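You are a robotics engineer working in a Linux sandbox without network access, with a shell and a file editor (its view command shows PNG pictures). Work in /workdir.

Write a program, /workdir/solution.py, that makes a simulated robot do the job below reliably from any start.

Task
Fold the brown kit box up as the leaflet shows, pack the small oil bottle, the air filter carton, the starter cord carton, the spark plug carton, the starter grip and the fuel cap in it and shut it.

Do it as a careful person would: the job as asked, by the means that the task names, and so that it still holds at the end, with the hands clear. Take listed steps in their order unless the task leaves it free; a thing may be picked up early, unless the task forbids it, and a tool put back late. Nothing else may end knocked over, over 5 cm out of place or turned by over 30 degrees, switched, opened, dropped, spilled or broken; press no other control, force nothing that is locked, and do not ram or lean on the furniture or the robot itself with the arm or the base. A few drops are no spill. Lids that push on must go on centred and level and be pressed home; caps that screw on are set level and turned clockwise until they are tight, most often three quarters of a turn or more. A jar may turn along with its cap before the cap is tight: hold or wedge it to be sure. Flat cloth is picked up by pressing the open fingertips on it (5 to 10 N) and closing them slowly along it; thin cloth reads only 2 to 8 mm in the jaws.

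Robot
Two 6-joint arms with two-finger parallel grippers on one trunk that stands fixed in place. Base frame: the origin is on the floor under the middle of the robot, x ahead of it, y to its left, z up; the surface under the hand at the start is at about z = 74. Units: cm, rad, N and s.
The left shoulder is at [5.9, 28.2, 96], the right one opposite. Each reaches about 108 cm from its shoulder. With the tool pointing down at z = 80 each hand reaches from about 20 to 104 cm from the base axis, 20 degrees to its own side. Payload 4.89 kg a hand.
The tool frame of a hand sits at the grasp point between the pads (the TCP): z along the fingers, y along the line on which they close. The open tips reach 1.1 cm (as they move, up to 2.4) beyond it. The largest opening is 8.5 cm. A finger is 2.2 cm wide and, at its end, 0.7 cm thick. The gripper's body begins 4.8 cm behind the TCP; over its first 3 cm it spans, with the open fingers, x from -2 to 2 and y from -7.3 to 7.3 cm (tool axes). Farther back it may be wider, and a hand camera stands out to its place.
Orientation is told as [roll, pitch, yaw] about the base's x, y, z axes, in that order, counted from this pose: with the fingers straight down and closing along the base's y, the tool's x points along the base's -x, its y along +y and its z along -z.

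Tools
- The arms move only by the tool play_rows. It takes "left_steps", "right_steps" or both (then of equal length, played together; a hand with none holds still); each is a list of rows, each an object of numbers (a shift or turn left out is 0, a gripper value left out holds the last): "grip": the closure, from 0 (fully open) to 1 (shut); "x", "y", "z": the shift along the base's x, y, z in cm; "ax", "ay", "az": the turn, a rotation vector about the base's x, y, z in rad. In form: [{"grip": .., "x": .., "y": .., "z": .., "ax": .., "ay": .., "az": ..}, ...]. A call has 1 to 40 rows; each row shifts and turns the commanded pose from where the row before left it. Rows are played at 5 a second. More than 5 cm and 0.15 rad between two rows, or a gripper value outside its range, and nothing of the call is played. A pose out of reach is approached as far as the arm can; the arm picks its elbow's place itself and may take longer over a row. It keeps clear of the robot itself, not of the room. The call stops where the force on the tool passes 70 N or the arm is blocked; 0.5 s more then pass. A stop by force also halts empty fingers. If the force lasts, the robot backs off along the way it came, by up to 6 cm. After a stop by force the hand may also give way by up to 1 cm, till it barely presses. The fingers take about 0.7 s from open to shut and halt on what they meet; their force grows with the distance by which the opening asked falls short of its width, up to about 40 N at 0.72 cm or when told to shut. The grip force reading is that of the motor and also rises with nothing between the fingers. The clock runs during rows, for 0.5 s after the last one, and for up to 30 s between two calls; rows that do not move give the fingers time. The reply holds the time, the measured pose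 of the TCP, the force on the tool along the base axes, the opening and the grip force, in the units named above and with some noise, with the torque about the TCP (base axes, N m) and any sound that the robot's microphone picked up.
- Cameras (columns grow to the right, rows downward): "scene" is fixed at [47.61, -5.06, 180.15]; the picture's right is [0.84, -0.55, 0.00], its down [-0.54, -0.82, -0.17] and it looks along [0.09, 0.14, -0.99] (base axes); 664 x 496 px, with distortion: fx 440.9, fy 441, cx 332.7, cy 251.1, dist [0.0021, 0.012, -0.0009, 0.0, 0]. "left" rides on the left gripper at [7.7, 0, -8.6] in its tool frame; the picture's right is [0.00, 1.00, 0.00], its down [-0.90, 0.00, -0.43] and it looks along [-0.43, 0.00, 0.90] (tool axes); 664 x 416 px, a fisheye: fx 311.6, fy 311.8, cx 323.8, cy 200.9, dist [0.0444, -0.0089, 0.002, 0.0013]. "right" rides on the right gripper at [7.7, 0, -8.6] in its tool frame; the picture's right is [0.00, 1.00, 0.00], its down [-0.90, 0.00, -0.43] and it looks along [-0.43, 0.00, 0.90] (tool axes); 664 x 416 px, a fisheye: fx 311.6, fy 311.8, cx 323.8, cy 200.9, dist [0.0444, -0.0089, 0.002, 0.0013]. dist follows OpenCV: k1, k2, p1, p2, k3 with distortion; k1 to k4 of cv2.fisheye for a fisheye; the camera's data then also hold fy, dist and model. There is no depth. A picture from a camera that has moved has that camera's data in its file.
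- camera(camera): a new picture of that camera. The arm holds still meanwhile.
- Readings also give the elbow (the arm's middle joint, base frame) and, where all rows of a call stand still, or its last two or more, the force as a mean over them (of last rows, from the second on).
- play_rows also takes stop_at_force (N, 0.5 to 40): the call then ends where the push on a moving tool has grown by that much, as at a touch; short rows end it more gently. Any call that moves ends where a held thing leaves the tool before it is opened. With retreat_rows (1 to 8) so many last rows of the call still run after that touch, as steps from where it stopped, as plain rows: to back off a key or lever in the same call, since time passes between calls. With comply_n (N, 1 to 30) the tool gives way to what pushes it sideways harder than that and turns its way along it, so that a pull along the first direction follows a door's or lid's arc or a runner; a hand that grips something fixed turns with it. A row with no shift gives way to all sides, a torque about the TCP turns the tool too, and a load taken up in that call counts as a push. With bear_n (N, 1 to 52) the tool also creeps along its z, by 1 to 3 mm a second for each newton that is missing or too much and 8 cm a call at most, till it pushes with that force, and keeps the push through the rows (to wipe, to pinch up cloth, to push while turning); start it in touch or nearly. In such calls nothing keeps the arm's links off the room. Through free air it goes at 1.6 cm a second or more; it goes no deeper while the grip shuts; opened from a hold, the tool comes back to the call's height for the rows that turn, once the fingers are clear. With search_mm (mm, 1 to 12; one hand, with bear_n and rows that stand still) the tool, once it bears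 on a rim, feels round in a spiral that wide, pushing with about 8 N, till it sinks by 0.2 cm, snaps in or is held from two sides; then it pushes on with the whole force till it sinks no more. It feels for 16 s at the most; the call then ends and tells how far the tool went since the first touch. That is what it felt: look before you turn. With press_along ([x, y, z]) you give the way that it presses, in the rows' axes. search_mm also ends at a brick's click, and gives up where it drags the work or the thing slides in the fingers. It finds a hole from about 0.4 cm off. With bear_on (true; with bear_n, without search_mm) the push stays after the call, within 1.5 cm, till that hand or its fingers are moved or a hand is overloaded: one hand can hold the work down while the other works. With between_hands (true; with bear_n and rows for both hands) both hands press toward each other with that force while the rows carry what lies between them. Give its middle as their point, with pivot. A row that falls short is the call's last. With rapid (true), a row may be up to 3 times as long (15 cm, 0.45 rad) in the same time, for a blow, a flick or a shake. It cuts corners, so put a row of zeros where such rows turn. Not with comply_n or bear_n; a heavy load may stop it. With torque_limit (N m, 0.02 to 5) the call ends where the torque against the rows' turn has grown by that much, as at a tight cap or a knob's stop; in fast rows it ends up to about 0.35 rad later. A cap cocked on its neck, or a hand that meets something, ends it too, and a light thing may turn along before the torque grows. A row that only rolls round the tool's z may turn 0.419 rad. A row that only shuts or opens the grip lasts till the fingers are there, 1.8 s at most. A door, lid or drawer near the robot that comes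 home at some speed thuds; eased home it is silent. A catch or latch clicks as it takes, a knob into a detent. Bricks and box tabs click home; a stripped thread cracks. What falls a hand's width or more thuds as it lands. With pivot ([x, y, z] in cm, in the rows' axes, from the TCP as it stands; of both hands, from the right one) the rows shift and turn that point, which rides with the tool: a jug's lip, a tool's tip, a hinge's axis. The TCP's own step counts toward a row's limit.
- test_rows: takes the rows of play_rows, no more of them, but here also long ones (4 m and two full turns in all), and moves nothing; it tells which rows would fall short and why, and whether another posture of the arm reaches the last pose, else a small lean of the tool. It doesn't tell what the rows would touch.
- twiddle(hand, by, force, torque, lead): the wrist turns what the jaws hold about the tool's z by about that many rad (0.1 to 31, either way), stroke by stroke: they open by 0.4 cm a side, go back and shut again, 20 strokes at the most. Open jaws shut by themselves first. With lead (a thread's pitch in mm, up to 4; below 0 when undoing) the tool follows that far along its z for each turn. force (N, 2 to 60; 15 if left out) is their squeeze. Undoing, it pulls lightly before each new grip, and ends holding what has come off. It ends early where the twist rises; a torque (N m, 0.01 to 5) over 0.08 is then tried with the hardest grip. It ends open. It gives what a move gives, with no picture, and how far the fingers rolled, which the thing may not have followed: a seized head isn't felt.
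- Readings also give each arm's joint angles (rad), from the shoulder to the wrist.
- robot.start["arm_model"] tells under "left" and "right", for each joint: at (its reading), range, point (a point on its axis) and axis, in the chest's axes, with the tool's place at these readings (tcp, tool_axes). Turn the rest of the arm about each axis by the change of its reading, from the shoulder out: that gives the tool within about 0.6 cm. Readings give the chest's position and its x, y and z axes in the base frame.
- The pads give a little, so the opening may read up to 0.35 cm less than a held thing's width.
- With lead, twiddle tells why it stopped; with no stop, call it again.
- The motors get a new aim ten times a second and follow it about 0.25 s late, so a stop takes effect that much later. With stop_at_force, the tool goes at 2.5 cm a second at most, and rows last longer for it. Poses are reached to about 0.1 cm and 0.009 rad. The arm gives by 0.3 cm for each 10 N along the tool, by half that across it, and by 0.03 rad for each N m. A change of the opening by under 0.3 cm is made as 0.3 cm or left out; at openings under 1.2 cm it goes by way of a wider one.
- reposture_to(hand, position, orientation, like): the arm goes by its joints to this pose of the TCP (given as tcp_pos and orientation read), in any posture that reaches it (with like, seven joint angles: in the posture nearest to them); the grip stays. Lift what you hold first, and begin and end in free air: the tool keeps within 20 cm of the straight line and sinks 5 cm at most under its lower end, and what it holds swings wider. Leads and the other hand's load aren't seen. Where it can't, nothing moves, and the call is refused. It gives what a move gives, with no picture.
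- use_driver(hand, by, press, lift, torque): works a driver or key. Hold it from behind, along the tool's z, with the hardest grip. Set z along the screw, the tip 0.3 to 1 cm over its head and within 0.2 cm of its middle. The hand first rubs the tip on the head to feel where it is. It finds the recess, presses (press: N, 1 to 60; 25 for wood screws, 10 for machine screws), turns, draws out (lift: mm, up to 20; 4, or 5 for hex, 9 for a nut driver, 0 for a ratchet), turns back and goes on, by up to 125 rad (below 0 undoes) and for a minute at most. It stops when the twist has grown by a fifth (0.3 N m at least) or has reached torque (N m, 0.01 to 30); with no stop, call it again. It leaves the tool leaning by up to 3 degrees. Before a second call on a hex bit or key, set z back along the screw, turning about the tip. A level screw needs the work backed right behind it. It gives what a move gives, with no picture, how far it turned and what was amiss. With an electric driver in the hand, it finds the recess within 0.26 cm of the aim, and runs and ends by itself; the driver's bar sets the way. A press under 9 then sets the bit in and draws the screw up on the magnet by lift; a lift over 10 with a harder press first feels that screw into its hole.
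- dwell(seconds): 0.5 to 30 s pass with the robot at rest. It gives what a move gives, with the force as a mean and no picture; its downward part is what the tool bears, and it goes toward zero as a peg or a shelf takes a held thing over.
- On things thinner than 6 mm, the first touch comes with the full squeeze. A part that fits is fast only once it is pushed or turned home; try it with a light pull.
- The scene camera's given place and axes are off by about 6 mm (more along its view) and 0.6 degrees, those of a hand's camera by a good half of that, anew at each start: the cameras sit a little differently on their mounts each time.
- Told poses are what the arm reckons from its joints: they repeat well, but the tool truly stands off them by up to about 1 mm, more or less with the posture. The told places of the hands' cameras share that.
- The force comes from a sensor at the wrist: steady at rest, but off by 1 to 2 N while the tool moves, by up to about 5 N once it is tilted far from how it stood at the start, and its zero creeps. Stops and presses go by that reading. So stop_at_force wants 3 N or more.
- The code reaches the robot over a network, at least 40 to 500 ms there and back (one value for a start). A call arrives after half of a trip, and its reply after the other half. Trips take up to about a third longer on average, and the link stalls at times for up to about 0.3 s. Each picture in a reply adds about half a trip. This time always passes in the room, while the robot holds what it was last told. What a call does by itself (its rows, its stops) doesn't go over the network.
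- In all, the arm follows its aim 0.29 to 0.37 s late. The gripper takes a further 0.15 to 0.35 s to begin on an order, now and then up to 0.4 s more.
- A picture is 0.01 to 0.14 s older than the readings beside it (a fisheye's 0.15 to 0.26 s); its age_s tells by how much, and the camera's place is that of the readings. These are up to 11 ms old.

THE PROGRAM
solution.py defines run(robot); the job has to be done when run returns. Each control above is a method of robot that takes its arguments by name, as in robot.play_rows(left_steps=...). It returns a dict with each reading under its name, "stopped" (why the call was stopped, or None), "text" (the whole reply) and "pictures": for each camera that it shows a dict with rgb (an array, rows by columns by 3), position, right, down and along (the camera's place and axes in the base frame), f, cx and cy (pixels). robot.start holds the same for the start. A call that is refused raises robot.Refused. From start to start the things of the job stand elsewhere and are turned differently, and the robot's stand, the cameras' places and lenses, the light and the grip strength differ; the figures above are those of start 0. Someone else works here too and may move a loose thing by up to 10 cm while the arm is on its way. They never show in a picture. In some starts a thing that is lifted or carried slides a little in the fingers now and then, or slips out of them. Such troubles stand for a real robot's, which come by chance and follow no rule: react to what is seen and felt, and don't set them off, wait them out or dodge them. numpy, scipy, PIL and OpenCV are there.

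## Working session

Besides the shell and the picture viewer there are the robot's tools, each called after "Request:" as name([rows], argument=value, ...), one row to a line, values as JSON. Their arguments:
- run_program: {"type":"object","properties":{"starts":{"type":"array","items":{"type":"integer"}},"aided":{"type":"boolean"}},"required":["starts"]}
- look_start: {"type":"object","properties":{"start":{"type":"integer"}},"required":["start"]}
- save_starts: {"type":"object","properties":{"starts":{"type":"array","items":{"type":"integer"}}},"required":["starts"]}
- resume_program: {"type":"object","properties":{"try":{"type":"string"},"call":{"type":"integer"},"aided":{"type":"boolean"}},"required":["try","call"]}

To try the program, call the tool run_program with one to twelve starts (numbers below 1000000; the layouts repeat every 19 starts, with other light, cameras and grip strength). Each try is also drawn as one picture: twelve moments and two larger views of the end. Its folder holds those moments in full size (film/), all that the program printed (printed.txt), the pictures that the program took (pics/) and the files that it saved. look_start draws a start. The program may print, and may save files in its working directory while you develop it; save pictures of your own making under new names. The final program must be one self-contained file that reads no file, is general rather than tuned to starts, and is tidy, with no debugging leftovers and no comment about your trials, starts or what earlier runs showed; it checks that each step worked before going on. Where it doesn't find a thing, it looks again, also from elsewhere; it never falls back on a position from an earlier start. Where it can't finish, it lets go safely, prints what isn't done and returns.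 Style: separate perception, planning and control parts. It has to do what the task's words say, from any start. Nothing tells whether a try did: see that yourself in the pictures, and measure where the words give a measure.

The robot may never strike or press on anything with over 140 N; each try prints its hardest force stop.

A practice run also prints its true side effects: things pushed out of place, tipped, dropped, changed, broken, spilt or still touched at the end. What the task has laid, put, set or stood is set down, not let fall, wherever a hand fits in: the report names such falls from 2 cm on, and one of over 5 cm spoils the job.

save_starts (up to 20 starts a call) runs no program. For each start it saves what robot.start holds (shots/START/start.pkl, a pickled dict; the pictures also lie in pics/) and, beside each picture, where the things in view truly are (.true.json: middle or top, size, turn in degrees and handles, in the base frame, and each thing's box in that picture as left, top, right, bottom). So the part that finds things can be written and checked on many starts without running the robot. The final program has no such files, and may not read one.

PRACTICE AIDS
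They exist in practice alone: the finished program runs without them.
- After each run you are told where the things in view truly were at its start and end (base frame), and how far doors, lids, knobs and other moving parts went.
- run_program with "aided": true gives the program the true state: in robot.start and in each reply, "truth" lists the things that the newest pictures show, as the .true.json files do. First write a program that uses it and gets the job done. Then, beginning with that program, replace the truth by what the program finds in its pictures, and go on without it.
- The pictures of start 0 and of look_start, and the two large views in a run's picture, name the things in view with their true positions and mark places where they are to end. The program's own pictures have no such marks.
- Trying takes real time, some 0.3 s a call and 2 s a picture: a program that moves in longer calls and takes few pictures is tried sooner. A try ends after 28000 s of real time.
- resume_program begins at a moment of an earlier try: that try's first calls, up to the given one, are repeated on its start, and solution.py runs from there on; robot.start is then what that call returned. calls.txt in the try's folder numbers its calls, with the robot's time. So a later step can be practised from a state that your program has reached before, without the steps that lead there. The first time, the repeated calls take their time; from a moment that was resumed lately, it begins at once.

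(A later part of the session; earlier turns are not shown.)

Request:
run_program(starts=[0,1,2,3,4,5,6,7,8,9,10,11], aided=true)

```text
start 0: the program ran to its end; ended at 172 s after 76 calls; force stops 1, the hardest at 70 N; side effects: kit box is still touched; kit box right back ear is still touched; picture: runs/042_start0/film.png
truly, at the start (base frame, cm): brown kit box middle [68.6, 5.3, 74.1], turned -144.0 degrees; small oil bottle middle [61.6, -22.2, 75.0], turned 160.0 degrees; brown kit box inside top [68.7, 5.2, 74.3], turned -144.0 degrees; air filter carton middle [68.3, 42.8, 75.0], turned -172.0 degrees; starter cord carton middle [58.7, 36.1, 75.0], turned 86.0 degrees; spark plug carton middle [75.8, 30.7, 75.1], turned 69.0 degrees; starter grip middle [61.5, -40.6, 74.9], turned 167.0 degrees; fuel cap middle [52.4, -13.2, 75.0], turned -36.0 degrees; brown kit box left front ear middle [72.8, 21.8, 74.1], turned to -0.0 degrees (shut 90.0, open 0.0); brown kit box right back ear middle [64.2, -11.1, 74.1], turned to 0.0 degrees (shut 90.0, open 0.0); brown kit box right lid wing middle [71.3, -19.0, 74.1], turned to 0.0 degrees (shut 90.0, open 0.0); brown kit box inner wall middle [58.8, 18.5, 74.1], turned to -0.0 degrees (shut 90.0, open 0.0); brown kit box wall top middle [60.5, 16.3, 74.1], turned to -0.0 degrees (shut 90.0, open 0.0); brown kit box right side middle [57.9, -2.5, 74.1], turned to 0.0 degrees (shut 90.0, open 0.0); brown kit box front wall middle [62.2, 13.9, 74.1], turned to -0.0 degrees (shut 90.0, open 0.0); brown kit box left side middle [79.2, 13.1, 74.1], turned to 0.0 degrees (shut 90.0, open 0.0)
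truly, at the end (base frame, cm): brown kit box middle [64.2, 7.7, 74.2], turned 179.0 degrees; small oil bottle middle [70.5, -36.1, 75.0], turned 159.0 degrees; brown kit box inside top [64.2, 7.5, 74.3], turned 179.0 degrees; air filter carton middle [68.3, 42.8, 75.0], turned -172.0 degrees; starter cord carton middle [58.7, 36.1, 75.0], turned 86.0 degrees; spark plug carton middle [75.8, 30.7, 75.1], turned 69.0 degrees; starter grip middle [61.5, -40.6, 74.9], turned 167.0 degrees; fuel cap middle [56.4, -49.0, 75.1], turned -36.0 degrees; brown kit box right back ear middle [54.3, -2.7, 76.6], turned to 15.3 degrees (shut 90.0, open 0.0); brown kit box front wall middle [64.4, 18.4, 74.2], turned to 0.9 degrees (shut 90.0, open 0.0); brown kit box right side middle [53.7, 7.9, 76.7], turned to 94.4 degrees (shut 90.0, open 0.0); brown kit box back wall middle [64.0, -3.1, 74.2], turned to -0.0 degrees (shut 90.0, open 0.0); brown kit box left side middle [75.0, 7.4, 76.7], turned to 85.8 degrees (shut 90.0, open 0.0); brown kit box wall top middle [64.5, 21.3, 74.2], turned to 0.0 degrees (shut 90.0, open 0.0); brown kit box right lid wing middle [51.6, -13.3, 74.2], turned to 0.2 degrees (shut 90.0, open 0.0); brown kit box right front ear middle [53.0, 18.5, 76.8], turned to -18.8 degrees (shut 90.0, open 0.0)
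truly, parts that move: brown kit box left front ear turns from 90 (shut) to 0 (open) degrees: -0 at the start, -46.6 to 0.1 on the way, -20.8 at the end; brown kit box right back ear turns from 90 (shut) to 0 (open) degrees: 0 at the start, -43.2 to 15.3 on the way, 15.3 at the end; brown kit box right lid wing turns from 90 (shut) to 0 (open) degrees: 0 at the start, 0 to 0.2 on the way, 0.2 at the end; brown kit box inner wall turns from 90 (shut) to 0 (open) degrees: -0 at the start, -0 to 0.3 on the way, 0.3 at the end; brown kit box wall top turns from 90 (shut) to 0 (open) degrees: -0 at the start, -0.2 to -0 on the way, 0 at the end; brown kit box right side turns from 90 (shut) to 0 (open) degrees: 0 at the start, 0 to 150.7 on the way, 94.4 at the end; brown kit box front wall turns from 90 (shut) to 0 (open) degrees: -0 at the start, -0 to 0.9 on the way, 0.9 at the end; brown kit box left side turns from 90 (shut) to 0 (open) degrees: 0 at the start, 0 to 151.6 on the way, 85.8 at the end
Stopped because stopped in row 24 (left hand): the force on the tool passed its limit at 70 N (the readings are from after the stop); the commanded pose is now the measured one. Not done: folding the ears, folding the front wall, creasing the wings and the flap, raising the lid, packing, shutting the lid.

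start 1: the program ran to its end; ended at 337 s after 119 calls; force stops 0; side effects: kit box lid is still touched; picture: runs/042_start1/film.png
truly, at the start (base frame, cm): brown kit box middle [68.8, 8.1, 74.1], turned -176.0 degrees; small oil bottle middle [52.2, -22.7, 75.0], turned 149.0 degrees; brown kit box inside top [68.8, 8.0, 74.3], turned -176.0 degrees; air filter carton middle [66.3, 44.5, 75.0], turned 85.0 degrees; starter cord carton middle [68.0, 34.6, 75.0], turned 164.0 degrees; spark plug carton middle [53.7, 37.6, 75.1], turned 40.0 degrees; starter grip middle [59.1, -34.7, 74.9], turned 82.0 degrees; fuel cap middle [86.4, -24.9, 75.0], turned 152.0 degrees; brown kit box lid flap middle [70.9, -22.5, 74.1], turned to 0.0 degrees (shut 90.0, open 0.0); brown kit box right lid wing middle [58.1, -13.9, 74.1], turned to 0.0 degrees (shut 90.0, open 0.0); brown kit box lid middle [70.2, -12.7, 74.1], turned to 0.0 degrees (shut 90.0, open 0.0); brown kit box left lid wing middle [82.4, -12.2, 74.1], turned to 0.0 degrees (shut 90.0, open 0.0); brown kit box inner wall middle [67.7, 24.6, 74.1], turned to -0.0 degrees (shut 90.0, open 0.0); brown kit box back wall middle [69.5, -2.6, 74.1], turned to -0.0 degrees (shut 90.0, open 0.0); brown kit box right back ear middle [56.3, -3.4, 74.1], turned to 0.0 degrees (shut 90.0, open 0.0); brown kit box wall top middle [67.9, 21.7, 74.1], turned to -0.0 degrees (shut 90.0, open 0.0)
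truly, at the end (base frame, cm): brown kit box middle [59.5, 8.5, 74.2], turned 180.0 degrees; brown kit box inside top [59.5, 8.3, 74.3], turned 180.0 degrees; air filter carton middle [66.3, 44.5, 75.0], turned 85.0 degrees; starter cord carton middle [68.0, 34.6, 75.0], turned 164.0 degrees; spark plug carton middle [53.7, 37.6, 75.1], turned 40.0 degrees; starter grip middle [59.1, -34.7, 74.9], turned 82.0 degrees; brown kit box lid middle [59.4, -12.5, 74.1], turned to 0.9 degrees (shut 90.0, open 0.0); brown kit box right lid wing middle [49.5, -12.7, 76.1], turned to 98.7 degrees (shut 90.0, open 0.0); brown kit box back wall middle [59.4, -2.3, 74.2], turned to -1.1 degrees (shut 90.0, open 0.0); brown kit box left lid wing middle [69.4, -12.9, 76.1], turned to 95.9 degrees (shut 90.0, open 0.0); brown kit box lid flap middle [59.3, -22.2, 74.1], turned to 0.1 degrees (shut 90.0, open 0.0); brown kit box left back ear middle [67.3, 0.3, 76.8], turned to 84.7 degrees (shut 90.0, open 0.0); brown kit box right back ear middle [49.2, -2.1, 76.8], turned to 7.4 degrees (shut 90.0, open 0.0); brown kit box left side middle [70.2, 8.4, 76.8], turned to 90.1 degrees (shut 90.0, open 0.0); brown kit box right side middle [48.9, 8.6, 76.8], turned to 90.2 degrees (shut 90.0, open 0.0); brown kit box inner wall middle [59.6, 15.9, 76.7], turned to 89.3 degrees (shut 90.0, open 0.0)
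truly, parts that move: brown kit box lid flap turns from 90 (shut) to 0 (open) degrees: 0 at the start, 0 to 0.2 on the way, 0.1 at the end; brown kit box right lid wing turns from 90 (shut) to 0 (open) degrees: 0 at the start, 0 to 170.6 on the way, 98.7 at the end; brown kit box lid turns from 90 (shut) to 0 (open) degrees: 0 at the start, -0.1 to 0.9 on the way, 0.9 at the end; brown kit box left lid wing turns from 90 (shut) to 0 (open) degrees: 0 at the start, 0 to 165.9 on the way, 95.9 at the end; brown kit box inner wall turns from 90 (shut) to 0 (open) degrees: -0 at the start, -0 to 109.1 on the way, 89.3 at the end; brown kit box back wall turns from 90 (shut) to 0 (open) degrees: -0 at the start, -1.1 to 0.1 on the way, -1.1 at the end; brown kit box right back ear turns from 90 (shut) to 0 (open) degrees: 0 at the start, -54.1 to 7.4 on the way, 7.4 at the end; brown kit box wall top turns from 90 (shut) to 0 (open) degrees: -0 at the start, -0 to 90 on the way, 90 at the end
Stopped because a panel could not be lifted off the table. Not done: creasing the wings and the flap, raising the lid, packing, shutting the lid.

start 2: the program ran to its end; ended at 342 s after 121 calls; force stops 0; side effects: kit box lid is still touched; picture: runs/042_start2/film.png
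truly, at the start (base frame, cm): brown kit box middle [66.2, 12.3, 74.1], turned 145.0 degrees; small oil bottle middle [70.7, -21.9, 75.0], turned 117.0 degrees; brown kit box inside top [66.1, 12.1, 74.3], turned 145.0 degrees; air filter carton middle [79.7, 44.1, 75.0], turned -143.0 degrees; starter cord carton middle [58.0, 36.5, 75.0], turned -25.0 degrees; spark plug carton middle [50.0, 48.6, 75.1], turned -77.0 degrees; starter grip middle [91.0, -29.2, 74.9], turned -140.0 degrees; fuel cap middle [76.5, -33.9, 75.0], turned 28.0 degrees; brown kit box right front ear middle [61.4, 28.6, 74.1], turned to -0.0 degrees (shut 90.0, open 0.0); brown kit box right side middle [55.3, 19.8, 74.1], turned to 0.0 degrees (shut 90.0, open 0.0); brown kit box right back ear middle [49.3, 11.0, 74.1], turned to 0.0 degrees (shut 90.0, open 0.0); brown kit box front wall middle [72.3, 21.1, 74.1], turned to -0.0 degrees (shut 90.0, open 0.0); brown kit box wall top middle [73.9, 23.5, 74.1], turned to -0.0 degrees (shut 90.0, open 0.0); brown kit box inner wall middle [75.5, 25.8, 74.1], turned to -0.0 degrees (shut 90.0, open 0.0); brown kit box left lid wing middle [64.1, -12.1, 74.1], turned to 0.0 degrees (shut 90.0, open 0.0); brown kit box back wall middle [60.1, 3.4, 74.1], turned to -0.0 degrees (shut 90.0, open 0.0)
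truly, at the end (base frame, cm): brown kit box middle [59.4, 8.3, 74.2], turned 179.0 degrees; small oil bottle middle [66.7, -35.0, 75.0], turned 117.0 degrees; brown kit box inside top [59.4, 8.1, 74.3], turned 179.0 degrees; air filter carton middle [79.7, 44.1, 75.0], turned -143.0 degrees; starter cord carton middle [58.0, 36.5, 75.0], turned -25.0 degrees; spark plug carton middle [50.0, 48.6, 75.1], turned -77.0 degrees; starter grip middle [91.0, -29.2, 74.9], turned -140.0 degrees; fuel cap middle [76.5, -33.9, 75.0], turned 28.0 degrees; brown kit box right lid wing middle [49.0, -12.7, 76.1], turned to 99.4 degrees (shut 90.0, open 0.0); brown kit box lid middle [58.9, -12.6, 74.1], turned to 0.9 degrees (shut 90.0, open 0.0); brown kit box back wall middle [59.1, -2.4, 74.2], turned to -1.2 degrees (shut 90.0, open 0.0); brown kit box left lid wing middle [68.9, -13.2, 76.1], turned to 95.9 degrees (shut 90.0, open 0.0); brown kit box lid flap middle [58.7, -22.4, 74.2], turned to 0.3 degrees (shut 90.0, open 0.0); brown kit box right back ear middle [49.0, -2.1, 76.8], turned to 10.2 degrees (shut 90.0, open 0.0); brown kit box left back ear middle [67.1, 0.0, 76.8], turned to 83.1 degrees (shut 90.0, open 0.0); brown kit box left side middle [70.1, 8.1, 76.8], turned to 89.2 degrees (shut 90.0, open 0.0)
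truly, parts that move: brown kit box right front ear turns from 90 (shut) to 0 (open) degrees: -0 at the start, -51.5 to 89.7 on the way, 89.6 at the end; brown kit box right side turns from 90 (shut) to 0 (open) degrees: 0 at the start, 0 to 152.9 on the way, 89.2 at the end; brown kit box right back ear turns from 90 (shut) to 0 (open) degrees: 0 at the start, -51.5 to 10.2 on the way, 10.2 at the end; brown kit box front wall turns from 90 (shut) to 0 (open) degrees: -0 at the start, -0 to 90.1 on the way, 89.4 at the end; brown kit box wall top turns from 90 (shut) to 0 (open) degrees: -0 at the start, -0.2 to 89.4 on the way, 89.4 at the end; brown kit box inner wall turns from 90 (shut) to 0 (open) degrees: -0 at the start, -0 to 107.9 on the way, 89.8 at the end; brown kit box left lid wing turns from 90 (shut) to 0 (open) degrees: 0 at the start, 0 to 166 on the way, 95.9 at the end; brown kit box back wall turns from 90 (shut) to 0 (open) degrees: -0 at the start, -1.2 to 0.1 on the way, -1.2 at the end
Stopped because a panel could not be lifted off the table. Not done: creasing the wings and the flap, raising the lid, packing, shutting the lid.

start 3: the program ran to its end; ended at 291 s after 102 calls; force stops 0; side effects: kit box is still touched; picture: runs/042_start3/film.png
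truly, at the start (base frame, cm): brown kit box middle [63.8, 0.4, 74.1], turned 175.0 degrees; small oil bottle middle [67.3, -43.8, 75.0], turned -121.0 degrees; brown kit box inside top [63.8, 0.2, 74.3], turned 175.0 degrees; air filter carton middle [61.5, 29.9, 75.0], turned -140.0 degrees; starter cord carton middle [76.8, 22.8, 75.0], turned 122.0 degrees; spark plug carton middle [50.1, 30.6, 75.1], turned 68.0 degrees; starter grip middle [83.0, -34.8, 74.9], turned 67.0 degrees; fuel cap middle [51.3, -42.6, 75.0], turned -44.0 degrees; brown kit box inner wall middle [65.2, 16.8, 74.1], turned to -0.0 degrees (shut 90.0, open 0.0); brown kit box wall top middle [65.0, 14.0, 74.1], turned to -0.0 degrees (shut 90.0, open 0.0); brown kit box front wall middle [64.7, 11.1, 74.1], turned to -0.0 degrees (shut 90.0, open 0.0); brown kit box right lid wing middle [49.8, -19.7, 74.1], turned to 0.0 degrees (shut 90.0, open 0.0); brown kit box left front ear middle [77.9, 9.9, 74.1], turned to -0.0 degrees (shut 90.0, open 0.0); brown kit box right front ear middle [51.6, 12.3, 74.1], turned to -0.0 degrees (shut 90.0, open 0.0); brown kit box lid middle [61.9, -20.4, 74.1], turned to 0.0 degrees (shut 90.0, open 0.0); brown kit box right back ear middle [49.7, -9.1, 74.1], turned to 0.0 degrees (shut 90.0, open 0.0)
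truly, at the end (base frame, cm): brown kit box middle [59.6, 0.4, 74.1], turned 179.0 degrees; small oil bottle middle [67.3, -43.8, 75.0], turned -121.0 degrees; brown kit box inside top [59.6, 0.3, 74.3], turned 179.0 degrees; air filter carton middle [61.5, 29.9, 75.0], turned -140.0 degrees; starter cord carton middle [76.8, 22.8, 75.0], turned 122.0 degrees; spark plug carton middle [50.1, 30.6, 75.1], turned 68.0 degrees; starter grip middle [83.0, -34.8, 74.9], turned 67.0 degrees; fuel cap middle [51.3, -42.6, 75.0], turned -44.0 degrees; brown kit box back wall middle [59.5, -10.3, 74.1], turned to 0.1 degrees (shut 90.0, open 0.0); brown kit box left back ear middle [67.5, -7.7, 76.8], turned to 85.2 degrees (shut 90.0, open 0.0); brown kit box right back ear middle [51.6, -7.5, 76.8], turned to 85.1 degrees (shut 90.0, open 0.0); brown kit box left side middle [70.4, 0.3, 76.7], turned to 87.1 degrees (shut 90.0, open 0.0); brown kit box right side middle [48.9, 0.6, 76.7], turned to 87.0 degrees (shut 90.0, open 0.0); brown kit box front wall middle [59.8, 10.4, 76.0], turned to 45.8 degrees (shut 90.0, open 0.0); brown kit box inner wall middle [59.8, 10.1, 80.1], turned to 39.0 degrees (shut 90.0, open 0.0); brown kit box left front ear middle [67.6, 8.3, 76.8], turned to 86.4 degrees (shut 90.0, open 0.0)
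truly, parts that move: brown kit box inner wall turns from 90 (shut) to 0 (open) degrees: -0 at the start, -0 to 68.2 on the way, 39 at the end; brown kit box wall top turns from 90 (shut) to 0 (open) degrees: -0 at the start, -0 to 97.7 on the way, 72.1 at the end; brown kit box front wall turns from 90 (shut) to 0 (open) degrees: -0 at the start, -0.1 to 90.5 on the way, 45.8 at the end; brown kit box right lid wing turns from 90 (shut) to 0 (open) degrees: 0 at the start, 0 to 0.2 on the way, 0.2 at the end; brown kit box left front ear turns from 90 (shut) to 0 (open) degrees: -0 at the start, -51.1 to 97.8 on the way, 86.4 at the end; brown kit box right front ear turns from 90 (shut) to 0 (open) degrees: -0 at the start, -50.1 to 97.6 on the way, 97.6 at the end; brown kit box lid turns from 90 (shut) to 0 (open) degrees: 0 at the start, -0.1 to 0 on the way, -0.1 at the end; brown kit box right back ear turns from 90 (shut) to 0 (open) degrees: 0 at the start, -50 to 86.1 on the way, 85.1 at the end
Stopped because the front wall does not lock. Not done: folding the front wall, creasing the wings and the flap, raising the lid, packing, shutting the lid.

start 4: the program ran to its end; ended at 147 s after 64 calls; force stops 1, the hardest at 70 N; side effects: kit box is still touched; kit box right side is still touched; kit box right back ear is still touched; picture: runs/042_start4/film.png
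truly, at the start (base frame, cm): brown kit box middle [64.4, 8.4, 74.1], turned -179.0 degrees; small oil bottle middle [76.1, -42.4, 75.0], turned 160.0 degrees; brown kit box inside top [64.4, 8.2, 74.3], turned -179.0 degrees; air filter carton middle [81.6, 31.7, 75.0], turned 82.0 degrees; starter cord carton middle [56.7, 35.0, 75.0], turned 38.0 degrees; spark plug carton middle [48.7, 31.8, 75.1], turned 99.0 degrees; starter grip middle [81.1, -28.2, 74.9], turned -42.0 degrees; fuel cap middle [56.1, -30.8, 75.0], turned -113.0 degrees; brown kit box lid flap middle [64.7, -22.3, 74.1], turned to 0.0 degrees (shut 90.0, open 0.0); brown kit box right lid wing middle [52.4, -13.0, 74.1], turned to 0.0 degrees (shut 90.0, open 0.0); brown kit box lid middle [64.6, -12.5, 74.1], turned to 0.0 degrees (shut 90.0, open 0.0); brown kit box right front ear middle [51.1, 19.0, 74.1], turned to -0.0 degrees (shut 90.0, open 0.0); brown kit box inner wall middle [64.2, 24.9, 74.1], turned to -0.0 degrees (shut 90.0, open 0.0); brown kit box wall top middle [64.2, 22.0, 74.1], turned to -0.0 degrees (shut 90.0, open 0.0); brown kit box front wall middle [64.3, 19.1, 74.1], turned to -0.0 degrees (shut 90.0, open 0.0); brown kit box back wall middle [64.5, -2.3, 74.1], turned to -0.0 degrees (shut 90.0, open 0.0)
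truly, at the end (base frame, cm): brown kit box middle [55.4, 8.7, 74.2], turned -180.0 degrees; small oil bottle middle [76.1, -42.4, 75.0], turned 160.0 degrees; brown kit box inside top [55.4, 8.5, 74.3], turned -180.0 degrees; air filter carton middle [81.6, 31.7, 75.0], turned 82.0 degrees; starter cord carton middle [56.7, 40.0, 75.0], turned 38.0 degrees; spark plug carton middle [46.8, 39.0, 75.1], turned 99.0 degrees; starter grip middle [81.1, -28.2, 74.9], turned -42.0 degrees; fuel cap middle [56.1, -30.8, 75.0], turned -113.0 degrees; brown kit box right back ear middle [44.7, -2.0, 76.7], turned to -0.7 degrees (shut 90.0, open 0.0); brown kit box right side middle [44.7, 8.6, 76.7], turned to 88.3 degrees (shut 90.0, open 0.0); brown kit box front wall middle [55.4, 19.4, 74.2], turned to 0.4 degrees (shut 90.0, open 0.0); brown kit box back wall middle [55.4, -2.1, 74.2], turned to -0.2 degrees (shut 90.0, open 0.0); brown kit box left side middle [66.3, 8.7, 76.7], turned to 85.0 degrees (shut 90.0, open 0.0); brown kit box wall top middle [55.4, 22.3, 74.2], turned to 0.2 degrees (shut 90.0, open 0.0); brown kit box inner wall middle [55.3, 25.1, 74.2], turned to 0.1 degrees (shut 90.0, open 0.0); brown kit box right front ear middle [43.3, 19.1, 76.7], turned to -26.4 degrees (shut 90.0, open 0.0)
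truly, parts that move: brown kit box lid flap turns from 90 (shut) to 0 (open) degrees: 0 at the start, 0 to 0.4 on the way, 0.4 at the end; brown kit box right lid wing turns from 90 (shut) to 0 (open) degrees: 0 at the start, 0 to 0.3 on the way, 0.3 at the end; brown kit box lid turns from 90 (shut) to 0 (open) degrees: 0 at the start, 0 to 0 on the way, 0 at the end; brown kit box right front ear turns from 90 (shut) to 0 (open) degrees: -0 at the start, -55.5 to -0 on the way, -26.4 at the end; brown kit box inner wall turns from 90 (shut) to 0 (open) degrees: -0 at the start, -0 to 0.1 on the way, 0.1 at the end; brown kit box wall top turns from 90 (shut) to 0 (open) degrees: -0 at the start, -0 to 0.2 on the way, 0.2 at the end; brown kit box front wall turns from 90 (shut) to 0 (open) degrees: -0 at the start, -0 to 0.4 on the way, 0.4 at the end; brown kit box back wall turns from 90 (shut) to 0 (open) degrees: -0 at the start, -0.2 to 0.1 on the way, -0.2 at the end
Stopped because stopped in row 26 (left hand): the force on the tool passed its limit at 70 N (the readings are from after the stop); the commanded pose is now the measured one. Not done: folding the ears, folding the front wall, creasing the wings and the flap, raising the lid, packing, shutting the lid.

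start 5: the program ran to its end; ended at 320 s after 111 calls; force stops 0; side effects: kit box lid is still touched; picture: runs/042_start5/film.png
truly, at the start (base frame, cm): brown kit box middle [54.6, 2.2, 74.1], turned 167.0 degrees; small oil bottle middle [42.4, -40.8, 75.0], turned -146.0 degrees; brown kit box inside top [54.6, 2.0, 74.3], turned 167.0 degrees; air filter carton middle [58.6, 30.6, 75.0], turned -59.0 degrees; starter cord carton middle [73.0, 26.2, 75.0], turned 52.0 degrees; spark plug carton middle [39.4, 35.7, 75.1], turned 80.0 degrees; starter grip middle [62.6, -35.5, 74.9], turned 147.0 degrees; fuel cap middle [71.4, -33.5, 75.0], turned 179.0 degrees; brown kit box wall top middle [57.8, 15.4, 74.1], turned to -0.0 degrees (shut 90.0, open 0.0); brown kit box front wall middle [57.1, 12.6, 74.1], turned to -0.0 degrees (shut 90.0, open 0.0); brown kit box inner wall middle [58.4, 18.2, 74.1], turned to -0.0 degrees (shut 90.0, open 0.0); brown kit box right front ear middle [44.3, 15.7, 74.1], turned to -0.0 degrees (shut 90.0, open 0.0); brown kit box right side middle [41.8, 5.2, 74.1], turned to 0.0 degrees (shut 90.0, open 0.0); brown kit box left front ear middle [70.0, 9.6, 74.1], turned to -0.0 degrees (shut 90.0, open 0.0); brown kit box left lid wing middle [61.6, -21.3, 74.1], turned to 0.0 degrees (shut 90.0, open 0.0); brown kit box left side middle [67.5, -0.8, 74.1], turned to 0.0 degrees (shut 90.0, open 0.0)
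truly, at the end (base frame, cm): brown kit box middle [51.0, 2.6, 74.2], turned 176.0 degrees; small oil bottle middle [42.4, -40.8, 75.0], turned -146.0 degrees; brown kit box inside top [51.0, 2.5, 74.3], turned 176.0 degrees; air filter carton middle [58.6, 30.6, 75.0], turned -59.0 degrees; starter cord carton middle [73.0, 26.2, 75.0], turned 52.0 degrees; spark plug carton middle [39.4, 35.7, 75.1], turned 80.0 degrees; starter grip middle [62.6, -35.5, 74.9], turned 147.0 degrees; fuel cap middle [71.4, -33.5, 75.0], turned 179.0 degrees; brown kit box right lid wing middle [39.5, -17.8, 76.1], turned to 99.1 degrees (shut 90.0, open 0.0); brown kit box lid middle [49.4, -18.2, 74.1], turned to 0.6 degrees (shut 90.0, open 0.0); brown kit box back wall middle [50.2, -8.1, 74.2], turned to -0.8 degrees (shut 90.0, open 0.0); brown kit box left lid wing middle [59.3, -19.3, 76.1], turned to 97.2 degrees (shut 90.0, open 0.0); brown kit box lid flap middle [48.6, -27.9, 74.1], turned to 0.1 degrees (shut 90.0, open 0.0); brown kit box right back ear middle [42.6, -4.9, 76.8], turned to 83.4 degrees (shut 90.0, open 0.0); brown kit box left back ear middle [58.1, -6.0, 76.7], turned to 84.1 degrees (shut 90.0, open 0.0); brown kit box right side middle [40.4, 3.5, 76.7], turned to 89.7 degrees (shut 90.0, open 0.0)
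truly, parts that move: brown kit box wall top turns from 90 (shut) to 0 (open) degrees: -0 at the start, -0 to 97.7 on the way, 92 at the end; brown kit box front wall turns from 90 (shut) to 0 (open) degrees: -0 at the start, -0.1 to 90.5 on the way, 89.4 at the end; brown kit box inner wall turns from 90 (shut) to 0 (open) degrees: -0 at the start, -0 to 109.2 on the way, 87.2 at the end; brown kit box right front ear turns from 90 (shut) to 0 (open) degrees: -0 at the start, -58 to 90.5 on the way, 89.6 at the end; brown kit box right side turns from 90 (shut) to 0 (open) degrees: 0 at the start, 0 to 154.7 on the way, 89.7 at the end; brown kit box left front ear turns from 90 (shut) to 0 (open) degrees: -0 at the start, -66.3 to 90.1 on the way, 89.6 at the end; brown kit box left lid wing turns from 90 (shut) to 0 (open) degrees: 0 at the start, 0 to 168.3 on the way, 97.2 at the end; brown kit box left side turns from 90 (shut) to 0 (open) degrees: 0 at the start, 0 to 157.3 on the way, 90.1 at the end
Stopped because a panel could not be lifted off the table. Not done: creasing the wings and the flap, raising the lid, packing, shutting the lid.

start 6: the program ran to its end; ended at 407 s after 134 calls; force stops 0; side effects: kit box lid is still touched; picture: runs/042_start6/film.png
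truly, at the start (base frame, cm): brown kit box middle [59.8, -9.1, 74.1], turned -8.0 degrees; small oil bottle middle [52.9, -35.0, 75.0], turned -68.0 degrees; brown kit box inside top [59.9, -9.0, 74.3], turned -8.0 degrees; air filter carton middle [45.6, 30.6, 75.0], turned -67.0 degrees; starter cord carton middle [54.8, 41.4, 75.0], turned -17.0 degrees; spark plug carton middle [62.0, 31.6, 75.1], turned 65.0 degrees; starter grip middle [62.6, -43.1, 74.9], turned 172.0 degrees; fuel cap middle [77.9, -29.3, 75.0], turned -168.0 degrees; brown kit box wall top middle [58.0, -22.6, 74.1], turned to -0.0 degrees (shut 90.0, open 0.0); brown kit box front wall middle [58.4, -19.8, 74.1], turned to -0.0 degrees (shut 90.0, open 0.0); brown kit box inner wall middle [57.6, -25.4, 74.1], turned to -0.0 degrees (shut 90.0, open 0.0); brown kit box right front ear middle [71.5, -21.6, 74.1], turned to -0.0 degrees (shut 90.0, open 0.0); brown kit box lid flap middle [64.0, 21.3, 74.1], turned to 0.0 degrees (shut 90.0, open 0.0); brown kit box left front ear middle [45.3, -18.0, 74.1], turned to -0.0 degrees (shut 90.0, open 0.0); brown kit box left lid wing middle [50.6, 13.6, 74.1], turned to 0.0 degrees (shut 90.0, open 0.0); brown kit box lid middle [62.6, 11.6, 74.1], turned to 0.0 degrees (shut 90.0, open 0.0)
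truly, at the end (base frame, cm): brown kit box middle [54.9, -7.9, 74.2], turned -2.0 degrees; small oil bottle middle [52.9, -40.9, 75.0], turned -68.0 degrees; air filter carton middle [45.6, 30.6, 75.0], turned -67.0 degrees; starter cord carton middle [54.8, 41.4, 75.0], turned -17.0 degrees; spark plug carton middle [62.0, 31.6, 75.1], turned 65.0 degrees; starter grip middle [62.6, -43.1, 74.9], turned 172.0 degrees; fuel cap middle [77.9, -29.3, 75.0], turned -168.0 degrees; brown kit box left lid wing middle [45.9, 13.6, 76.1], turned to 102.6 degrees (shut 90.0, open 0.0); brown kit box lid middle [55.6, 13.0, 74.1], turned to 0.1 degrees (shut 90.0, open 0.0); brown kit box back wall middle [55.3, 2.8, 74.1], turned to -0.1 degrees (shut 90.0, open 0.0); brown kit box right lid wing middle [65.5, 13.0, 76.1], turned to 99.4 degrees (shut 90.0, open 0.0); brown kit box lid flap middle [56.0, 22.7, 74.1], turned to 0.2 degrees (shut 90.0, open 0.0); brown kit box left back ear middle [47.4, 0.3, 76.7], turned to 85.7 degrees (shut 90.0, open 0.0); brown kit box right back ear middle [63.0, -0.2, 76.7], turned to 85.5 degrees (shut 90.0, open 0.0); brown kit box left side middle [44.2, -7.6, 76.7], turned to 89.3 degrees (shut 90.0, open 0.0); brown kit box right side middle [65.6, -8.3, 76.7], turned to 89.4 degrees (shut 90.0, open 0.0)
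truly, parts that move: brown kit box wall top turns from 90 (shut) to 0 (open) degrees: -0 at the start, -0 to 97.4 on the way, 91.4 at the end; brown kit box front wall turns from 90 (shut) to 0 (open) degrees: -0 at the start, -0.1 to 90.4 on the way, 89.4 at the end; brown kit box inner wall turns from 90 (shut) to 0 (open) degrees: -0 at the start, -0.9 to 108.9 on the way, 87.8 at the end; brown kit box right front ear turns from 90 (shut) to 0 (open) degrees: -0 at the start, -56.6 to 90 on the way, 89.6 at the end; brown kit box lid flap turns from 90 (shut) to 0 (open) degrees: 0 at the start, 0 to 0.2 on the way, 0.2 at the end; brown kit box left front ear turns from 90 (shut) to 0 (open) degrees: -0 at the start, -53.8 to 90.2 on the way, 89.6 at the end; brown kit box left lid wing turns from 90 (shut) to 0 (open) degrees: 0 at the start, 0 to 172 on the way, 102.6 at the end; brown kit box lid turns from 90 (shut) to 0 (open) degrees: 0 at the start, -0.1 to 0.1 on the way, 0.1 at the end
Stopped because a panel could not be lifted off the table. Not done: creasing the wings and the flap, raising the lid, packing, shutting the lid.

start 7: the program ran to its end; ended at 397 s after 151 calls; force stops 0; side effects: kit box lid is still touched; picture: runs/042_start7/film.png
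truly, at the start (base frame, cm): brown kit box middle [59.9, 16.8, 74.1], turned 160.0 degrees; small oil bottle middle [47.8, -20.8, 75.0], turned 26.0 degrees; brown kit box inside top [59.8, 16.7, 74.3], turned 160.0 degrees; air filter carton middle [45.1, 41.6, 75.0], turned 171.0 degrees; starter cord carton middle [64.2, 43.1, 75.0], turned 100.0 degrees; spark plug carton middle [63.1, 56.3, 75.1], turned 55.0 degrees; starter grip middle [50.8, -29.6, 74.9], turned 27.0 degrees; fuel cap middle [64.1, -21.2, 75.0], turned 122.0 degrees; brown kit box left lid wing middle [64.1, -7.3, 74.1], turned to 0.0 degrees (shut 90.0, open 0.0); brown kit box lid flap middle [49.5, -12.0, 74.1], turned to 0.0 degrees (shut 90.0, open 0.0); brown kit box lid middle [52.8, -2.9, 74.1], turned to 0.0 degrees (shut 90.0, open 0.0); brown kit box left back ear middle [68.7, 2.3, 74.1], turned to 0.0 degrees (shut 90.0, open 0.0); brown kit box inner wall middle [65.4, 32.3, 74.1], turned to -0.0 degrees (shut 90.0, open 0.0); brown kit box wall top middle [64.4, 29.7, 74.1], turned to -0.0 degrees (shut 90.0, open 0.0); brown kit box front wall middle [63.5, 26.9, 74.1], turned to -0.0 degrees (shut 90.0, open 0.0); brown kit box right front ear middle [51.0, 31.4, 74.1], turned to -0.0 degrees (shut 90.0, open 0.0)
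truly, at the end (base frame, cm): brown kit box middle [53.1, 6.5, 74.2], turned -176.0 degrees; small oil bottle middle [60.0, -33.0, 75.0], turned 26.0 degrees; brown kit box inside top [53.1, 6.3, 74.3], turned -176.0 degrees; air filter carton middle [45.1, 41.6, 75.0], turned 171.0 degrees; starter cord carton middle [64.2, 43.1, 75.0], turned 100.0 degrees; spark plug carton middle [63.1, 56.3, 75.1], turned 55.0 degrees; starter grip middle [50.1, -35.0, 74.9], turned 26.0 degrees; fuel cap middle [69.2, -27.9, 75.1], turned 125.0 degrees; brown kit box lid middle [54.4, -14.4, 74.1], turned to 0.1 degrees (shut 90.0, open 0.0); brown kit box right lid wing middle [44.6, -15.3, 76.1], turned to 99.8 degrees (shut 90.0, open 0.0); brown kit box back wall middle [53.8, -4.2, 74.1], turned to -0.1 degrees (shut 90.0, open 0.0); brown kit box left lid wing middle [64.4, -14.1, 76.1], turned to 95.7 degrees (shut 90.0, open 0.0); brown kit box lid flap middle [55.0, -24.1, 74.2], turned to 0.3 degrees (shut 90.0, open 0.0); brown kit box left back ear middle [61.4, -1.1, 76.7], turned to 84.8 degrees (shut 90.0, open 0.0); brown kit box right back ear middle [45.8, -2.0, 76.7], turned to 85.8 degrees (shut 90.0, open 0.0); brown kit box left side middle [63.8, 7.2, 76.7], turned to 89.3 degrees (shut 90.0, open 0.0)
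truly, parts that move: brown kit box left lid wing turns from 90 (shut) to 0 (open) degrees: 0 at the start, 0 to 165.4 on the way, 95.7 at the end; brown kit box lid flap turns from 90 (shut) to 0 (open) degrees: 0 at the start, 0 to 0.4 on the way, 0.3 at the end; brown kit box lid turns from 90 (shut) to 0 (open) degrees: 0 at the start, -0.1 to 0.1 on the way, 0.1 at the end; brown kit box left back ear turns from 90 (shut) to 0 (open) degrees: 0 at the start, -54.8 to 86.1 on the way, 84.8 at the end; brown kit box inner wall turns from 90 (shut) to 0 (open) degrees: -0 at the start, -0 to 109.2 on the way, 87.9 at the end; brown kit box wall top turns from 90 (shut) to 0 (open) degrees: -0 at the start, -0 to 97.5 on the way, 91.3 at the end; brown kit box front wall turns from 90 (shut) to 0 (open) degrees: -0 at the start, -0.1 to 90.5 on the way, 89.4 at the end; brown kit box right front ear turns from 90 (shut) to 0 (open) degrees: -0 at the start, -60.8 to 90.5 on the way, 89.6 at the end
Stopped because a panel could not be lifted off the table. Not done: creasing the wings and the flap, raising the lid, packing, shutting the lid.

start 8: the program ran to its end; ended at 371 s after 137 calls; force stops 0; side effects: kit box lid is still touched; picture: runs/042_start8/film.png
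truly, at the start (base frame, cm): brown kit box middle [69.1, 8.6, 74.1], turned 175.0 degrees; small oil bottle middle [78.0, -36.3, 75.0], turned -96.0 degrees; brown kit box inside top [69.1, 8.4, 74.3], turned 175.0 degrees; air filter carton middle [82.7, 39.7, 75.0], turned 70.0 degrees; starter cord carton middle [55.5, 41.2, 75.0], turned 100.0 degrees; spark plug carton middle [59.0, 33.1, 75.1], turned -10.0 degrees; starter grip middle [84.4, -32.3, 74.9], turned -78.0 degrees; fuel cap middle [57.5, -28.2, 75.0], turned 150.0 degrees; brown kit box lid flap middle [66.5, -22.0, 74.1], turned to 0.0 degrees (shut 90.0, open 0.0); brown kit box lid middle [67.3, -12.3, 74.1], turned to 0.0 degrees (shut 90.0, open 0.0); brown kit box right front ear middle [56.8, 20.4, 74.1], turned to -0.0 degrees (shut 90.0, open 0.0); brown kit box inner wall middle [70.4, 25.0, 74.1], turned to -0.0 degrees (shut 90.0, open 0.0); brown kit box right lid wing middle [55.2, -11.6, 74.1], turned to 0.0 degrees (shut 90.0, open 0.0); brown kit box wall top middle [70.2, 22.1, 74.1], turned to -0.0 degrees (shut 90.0, open 0.0); brown kit box front wall middle [70.0, 19.2, 74.1], turned to -0.0 degrees (shut 90.0, open 0.0); brown kit box left lid wing middle [79.4, -13.6, 74.1], turned to 0.0 degrees (shut 90.0, open 0.0)
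truly, at the end (base frame, cm): brown kit box middle [59.5, 8.0, 74.2], turned 180.0 degrees; small oil bottle middle [78.0, -36.3, 75.0], turned -96.0 degrees; brown kit box inside top [59.5, 7.8, 74.3], turned 180.0 degrees; air filter carton middle [82.7, 39.7, 75.0], turned 70.0 degrees; starter cord carton middle [55.5, 41.2, 75.0], turned 100.0 degrees; spark plug carton middle [64.3, 37.0, 75.1], turned -10.0 degrees; starter grip middle [84.4, -32.3, 74.9], turned -78.0 degrees; fuel cap middle [51.4, -34.9, 75.1], turned 148.0 degrees; brown kit box right lid wing middle [49.6, -13.2, 76.1], turned to 99.8 degrees (shut 90.0, open 0.0); brown kit box lid middle [59.4, -13.0, 74.1], turned to 0.1 degrees (shut 90.0, open 0.0); brown kit box back wall middle [59.5, -2.8, 74.1], turned to -0.1 degrees (shut 90.0, open 0.0); brown kit box left lid wing middle [69.4, -13.3, 76.1], turned to 97.2 degrees (shut 90.0, open 0.0); brown kit box lid flap middle [59.4, -22.7, 74.1], turned to 0.1 degrees (shut 90.0, open 0.0); brown kit box right back ear middle [51.6, 0.0, 76.7], turned to 86.4 degrees (shut 90.0, open 0.0); brown kit box left back ear middle [67.3, -0.1, 76.7], turned to 85.1 degrees (shut 90.0, open 0.0); brown kit box right side middle [48.8, 8.0, 76.7], turned to 89.1 degrees (shut 90.0, open 0.0)
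truly, parts that move: brown kit box lid flap turns from 90 (shut) to 0 (open) degrees: 0 at the start, 0 to 0.2 on the way, 0.1 at the end; brown kit box lid turns from 90 (shut) to 0 (open) degrees: 0 at the start, -0.1 to 0.1 on the way, 0.1 at the end; brown kit box right front ear turns from 90 (shut) to 0 (open) degrees: -0 at the start, -50.2 to 90 on the way, 89.6 at the end; brown kit box inner wall turns from 90 (shut) to 0 (open) degrees: -0 at the start, -0 to 109 on the way, 91.6 at the end; brown kit box right lid wing turns from 90 (shut) to 0 (open) degrees: 0 at the start, 0 to 172 on the way, 99.8 at the end; brown kit box wall top turns from 90 (shut) to 0 (open) degrees: -0 at the start, -0 to 87.5 on the way, 87.5 at the end; brown kit box front wall turns from 90 (shut) to 0 (open) degrees: -0 at the start, -0 to 90.5 on the way, 89.4 at the end; brown kit box left lid wing turns from 90 (shut) to 0 (open) degrees: 0 at the start, 0 to 167.9 on the way, 97.2 at the end
Stopped because a panel could not be lifted off the table. Not done: creasing the wings and the flap, raising the lid, packing, shutting the lid.

start 9: the program ran to its end; ended at 345 s after 113 calls; force stops 0; side effects: kit box lid is still touched; picture: runs/042_start9/film.png
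truly, at the start (base frame, cm): brown kit box middle [75.9, 3.4, 74.1], turned -169.0 degrees; small oil bottle middle [102.8, -32.1, 75.0], turned -74.0 degrees; brown kit box inside top [75.9, 3.2, 74.3], turned -169.0 degrees; air filter carton middle [67.9, 34.6, 75.0], turned -171.0 degrees; starter cord carton middle [94.5, 47.8, 75.0], turned 85.0 degrees; spark plug carton middle [79.7, 36.7, 75.1], turned 48.0 degrees; starter grip middle [63.6, -37.9, 74.9], turned 40.0 degrees; fuel cap middle [60.2, -19.4, 75.0], turned 80.0 degrees; brown kit box right lid wing middle [67.8, -19.7, 74.1], turned to 0.0 degrees (shut 90.0, open 0.0); brown kit box lid flap middle [81.5, -26.8, 74.1], turned to 0.0 degrees (shut 90.0, open 0.0); brown kit box right back ear middle [64.9, -9.5, 74.1], turned to 0.0 degrees (shut 90.0, open 0.0); brown kit box lid middle [79.7, -17.2, 74.1], turned to 0.0 degrees (shut 90.0, open 0.0); brown kit box back wall middle [77.9, -7.2, 74.1], turned to -0.0 degrees (shut 90.0, open 0.0); brown kit box inner wall middle [72.9, 19.5, 74.1], turned to -0.0 degrees (shut 90.0, open 0.0); brown kit box right side middle [62.9, 1.0, 74.1], turned to 0.0 degrees (shut 90.0, open 0.0); brown kit box wall top middle [73.4, 16.8, 74.1], turned to -0.0 degrees (shut 90.0, open 0.0)
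truly, at the end (base frame, cm): brown kit box middle [70.0, 3.2, 74.2], turned -177.0 degrees; small oil bottle middle [102.8, -32.1, 75.0], turned -74.0 degrees; brown kit box inside top [70.0, 3.1, 74.3], turned -177.0 degrees; air filter carton middle [67.9, 34.6, 75.0], turned -171.0 degrees; starter cord carton middle [94.5, 47.8, 75.0], turned 85.0 degrees; spark plug carton middle [79.7, 36.7, 75.1], turned 48.0 degrees; starter grip middle [63.6, -37.9, 74.9], turned 40.0 degrees; fuel cap middle [73.5, -38.0, 75.1], turned 80.0 degrees; brown kit box right lid wing middle [61.1, -18.4, 76.1], turned to 99.4 degrees (shut 90.0, open 0.0); brown kit box lid middle [70.9, -17.7, 74.1], turned to 0.1 degrees (shut 90.0, open 0.0); brown kit box back wall middle [70.5, -7.5, 74.1], turned to -0.1 degrees (shut 90.0, open 0.0); brown kit box left lid wing middle [80.9, -17.5, 76.1], turned to 95.6 degrees (shut 90.0, open 0.0); brown kit box lid flap middle [71.4, -27.4, 74.2], turned to 0.3 degrees (shut 90.0, open 0.0); brown kit box left back ear middle [78.2, -4.4, 76.7], turned to 85.8 degrees (shut 90.0, open 0.0); brown kit box right back ear middle [62.5, -5.2, 76.7], turned to 85.4 degrees (shut 90.0, open 0.0); brown kit box left side middle [80.6, 3.7, 76.7], turned to 89.2 degrees (shut 90.0, open 0.0)
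truly, parts that move: brown kit box right lid wing turns from 90 (shut) to 0 (open) degrees: 0 at the start, 0 to 171.4 on the way, 99.4 at the end; brown kit box lid flap turns from 90 (shut) to 0 (open) degrees: 0 at the start, 0 to 0.4 on the way, 0.3 at the end; brown kit box right back ear turns from 90 (shut) to 0 (open) degrees: 0 at the start, -46.3 to 86.7 on the way, 85.4 at the end; brown kit box lid turns from 90 (shut) to 0 (open) degrees: 0 at the start, -0.1 to 0.1 on the way, 0.1 at the end; brown kit box back wall turns from 90 (shut) to 0 (open) degrees: -0 at the start, -0.1 to 0.2 on the way, -0.1 at the end; brown kit box inner wall turns from 90 (shut) to 0 (open) degrees: -0 at the start, -0 to 108.4 on the way, 88.8 at the end; brown kit box right side turns from 90 (shut) to 0 (open) degrees: 0 at the start, 0 to 151.4 on the way, 89.3 at the end; brown kit box wall top turns from 90 (shut) to 0 (open) degrees: -0 at the start, -0.2 to 97.1 on the way, 90.4 at the end
Stopped because a panel could not be lifted off the table. Not done: creasing the wings and the flap, raising the lid, packing, shutting the lid.

start 10: the program ran to its end; ended at 329 s after 126 calls; force stops 0; side effects: kit box lid is still touched; picture: runs/042_start10/film.png
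truly, at the start (base frame, cm): brown kit box middle [62.2, 14.7, 74.1], turned 153.0 degrees; small oil bottle middle [58.9, -26.6, 75.0], turned -137.0 degrees; brown kit box inside top [62.2, 14.6, 74.3], turned 153.0 degrees; air filter carton middle [57.0, 41.1, 75.0], turned -179.0 degrees; starter cord carton middle [60.6, 48.9, 75.0], turned 172.0 degrees; spark plug carton middle [78.2, 40.0, 75.1], turned 133.0 degrees; starter grip middle [74.5, -9.3, 74.9], turned 175.0 degrees; fuel cap middle [70.9, -41.7, 75.0], turned -156.0 degrees; brown kit box lid flap middle [48.5, -12.7, 74.1], turned to 0.0 degrees (shut 90.0, open 0.0); brown kit box left lid wing middle [63.6, -9.7, 74.1], turned to 0.0 degrees (shut 90.0, open 0.0); brown kit box lid middle [52.9, -4.0, 74.1], turned to -0.0 degrees (shut 90.0, open 0.0); brown kit box right front ear middle [55.3, 30.3, 74.1], turned to -0.0 degrees (shut 90.0, open 0.0); brown kit box right lid wing middle [41.8, 1.2, 74.1], turned to 0.0 degrees (shut 90.0, open 0.0); brown kit box back wall middle [57.4, 5.2, 74.1], turned to -0.0 degrees (shut 90.0, open 0.0); brown kit box left back ear middle [69.3, -0.7, 74.1], turned to 0.0 degrees (shut 90.0, open 0.0); brown kit box inner wall middle [69.6, 29.5, 74.1], turned to -0.0 degrees (shut 90.0, open 0.0)
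truly, at the end (base frame, cm): brown kit box middle [58.5, 7.1, 74.2], turned -179.0 degrees; small oil bottle middle [62.6, -34.9, 75.0], turned -137.0 degrees; brown kit box inside top [58.5, 7.0, 74.3], turned -179.0 degrees; air filter carton middle [57.0, 41.1, 75.0], turned -179.0 degrees; starter cord carton middle [60.6, 48.9, 75.0], turned 172.0 degrees; spark plug carton middle [78.2, 40.0, 75.1], turned 133.0 degrees; starter grip middle [74.7, -29.0, 74.9], turned 174.0 degrees; fuel cap middle [70.9, -41.7, 75.0], turned -156.0 degrees; brown kit box right lid wing middle [48.8, -14.2, 76.1], turned to 98.6 degrees (shut 90.0, open 0.0); brown kit box lid middle [58.7, -13.8, 74.1], turned to 0.1 degrees (shut 90.0, open 0.0); brown kit box back wall middle [58.6, -3.6, 74.1], turned to -0.1 degrees (shut 90.0, open 0.0); brown kit box left lid wing middle [68.7, -14.0, 76.1], turned to 96.2 degrees (shut 90.0, open 0.0); brown kit box lid flap middle [58.8, -23.6, 74.2], turned to 0.2 degrees (shut 90.0, open 0.0); brown kit box left back ear middle [66.4, -0.8, 76.7], turned to 86.1 degrees (shut 90.0, open 0.0); brown kit box right back ear middle [50.7, -0.9, 76.7], turned to 86.9 degrees (shut 90.0, open 0.0); brown kit box left side middle [69.2, 7.2, 76.7], turned to 89.2 degrees (shut 90.0, open 0.0)
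truly, parts that move: brown kit box lid flap turns from 90 (shut) to 0 (open) degrees: 0 at the start, 0 to 0.3 on the way, 0.2 at the end; brown kit box left lid wing turns from 90 (shut) to 0 (open) degrees: 0 at the start, 0 to 166.6 on the way, 96.2 at the end; brown kit box lid turns from 90 (shut) to 0 (open) degrees: -0 at the start, -0.1 to 0.1 on the way, 0.1 at the end; brown kit box right front ear turns from 90 (shut) to 0 (open) degrees: -0 at the start, -48 to 91.4 on the way, 89.6 at the end; brown kit box right lid wing turns from 90 (shut) to 0 (open) degrees: 0 at the start, 0 to 171 on the way, 98.6 at the end; brown kit box back wall turns from 90 (shut) to 0 (open) degrees: -0 at the start, -0.1 to 0.3 on the way, -0.1 at the end; brown kit box left back ear turns from 90 (shut) to 0 (open) degrees: 0 at the start, -51.3 to 87.2 on the way, 86.1 at the end; brown kit box inner wall turns from 90 (shut) to 0 (open) degrees: -0 at the start, -0 to 109.8 on the way, 89.1 at the end
Stopped because a panel could not be lifted off the table. Not done: creasing the wings and the flap, raising the lid, packing, shutting the lid.

start 11: the program ran to its end; ended at 398 s after 155 calls; force stops 0; side effects: kit box lid is still touched; picture: runs/042_start11/film.png
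truly, at the start (base frame, cm): brown kit box middle [62.7, -1.5, 74.1], turned -162.0 degrees; small oil bottle middle [45.6, -18.7, 75.0], turned 130.0 degrees; brown kit box inside top [62.7, -1.6, 74.3], turned -162.0 degrees; air filter carton middle [59.0, 36.5, 75.0], turned 88.0 degrees; starter cord carton middle [75.5, 36.8, 75.0], turned -27.0 degrees; spark plug carton middle [55.1, 26.1, 75.1], turned -26.0 degrees; starter grip middle [46.4, -29.5, 74.9], turned 95.0 degrees; fuel cap middle [57.2, -43.9, 75.0], turned -56.0 degrees; brown kit box inner wall middle [57.5, 14.2, 74.1], turned to -0.0 degrees (shut 90.0, open 0.0); brown kit box wall top middle [58.4, 11.5, 74.1], turned to -0.0 degrees (shut 90.0, open 0.0); brown kit box front wall middle [59.3, 8.7, 74.1], turned to -0.0 degrees (shut 90.0, open 0.0); brown kit box right lid wing middle [57.8, -25.5, 74.1], turned to 0.0 degrees (shut 90.0, open 0.0); brown kit box right front ear middle [46.8, 4.6, 74.1], turned to -0.0 degrees (shut 90.0, open 0.0); brown kit box right back ear middle [53.5, -15.7, 74.1], turned to 0.0 degrees (shut 90.0, open 0.0); brown kit box left front ear middle [71.8, 12.9, 74.1], turned to -0.0 degrees (shut 90.0, open 0.0); brown kit box lid middle [69.2, -21.3, 74.1], turned to 0.0 degrees (shut 90.0, open 0.0)
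truly, at the end (base frame, cm): brown kit box middle [54.7, -0.2, 74.2], turned 180.0 degrees; small oil bottle middle [46.3, -42.1, 75.0], turned 130.0 degrees; brown kit box inside top [54.7, -0.3, 74.3], turned 180.0 degrees; air filter carton middle [59.0, 36.5, 75.0], turned 88.0 degrees; starter cord carton middle [75.5, 36.8, 75.0], turned -27.0 degrees; spark plug carton middle [50.3, 32.0, 75.1], turned -26.0 degrees; starter grip middle [50.2, -51.0, 74.9], turned 95.0 degrees; fuel cap middle [57.2, -43.9, 75.0], turned -56.0 degrees; brown kit box lid middle [54.5, -21.1, 74.1], turned to 0.2 degrees (shut 90.0, open 0.0); brown kit box right lid wing middle [44.6, -21.4, 76.1], turned to 99.0 degrees (shut 90.0, open 0.0); brown kit box back wall middle [54.6, -10.9, 74.1], turned to -0.2 degrees (shut 90.0, open 0.0); brown kit box left lid wing middle [64.5, -21.5, 76.1], turned to 95.8 degrees (shut 90.0, open 0.0); brown kit box lid flap middle [54.5, -30.8, 74.2], turned to 0.5 degrees (shut 90.0, open 0.0); brown kit box right back ear middle [44.5, -10.7, 76.7], turned to 11.5 degrees (shut 90.0, open 0.0); brown kit box left back ear middle [62.4, -8.3, 76.7], turned to 85.1 degrees (shut 90.0, open 0.0); brown kit box left side middle [65.3, -0.2, 76.7], turned to 90.2 degrees (shut 90.0, open 0.0)
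truly, parts that move: brown kit box inner wall turns from 90 (shut) to 0 (open) degrees: -0 at the start, -0 to 108.9 on the way, 92 at the end; brown kit box wall top turns from 90 (shut) to 0 (open) degrees: -0 at the start, -0.2 to 87.2 on the way, 87.2 at the end; brown kit box front wall turns from 90 (shut) to 0 (open) degrees: -0 at the start, -0 to 90.3 on the way, 89.4 at the end; brown kit box right lid wing turns from 90 (shut) to 0 (open) degrees: 0 at the start, 0 to 171.3 on the way, 99 at the end; brown kit box right front ear turns from 90 (shut) to 0 (open) degrees: -0 at the start, -27.9 to 90.4 on the way, 89.6 at the end; brown kit box right back ear turns from 90 (shut) to 0 (open) degrees: 0 at the start, -27.9 to 11.6 on the way, 11.5 at the end; brown kit box left front ear turns from 90 (shut) to 0 (open) degrees: -0 at the start, -68 to 89.8 on the way, 89.6 at the end; brown kit box lid turns from 90 (shut) to 0 (open) degrees: 0 at the start, -0.1 to 0.2 on the way, 0.2 at the end
Stopped because a panel could not be lifted off the table. Not done: creasing the wings and the flap, raising the lid, packing, shutting the lid.
```

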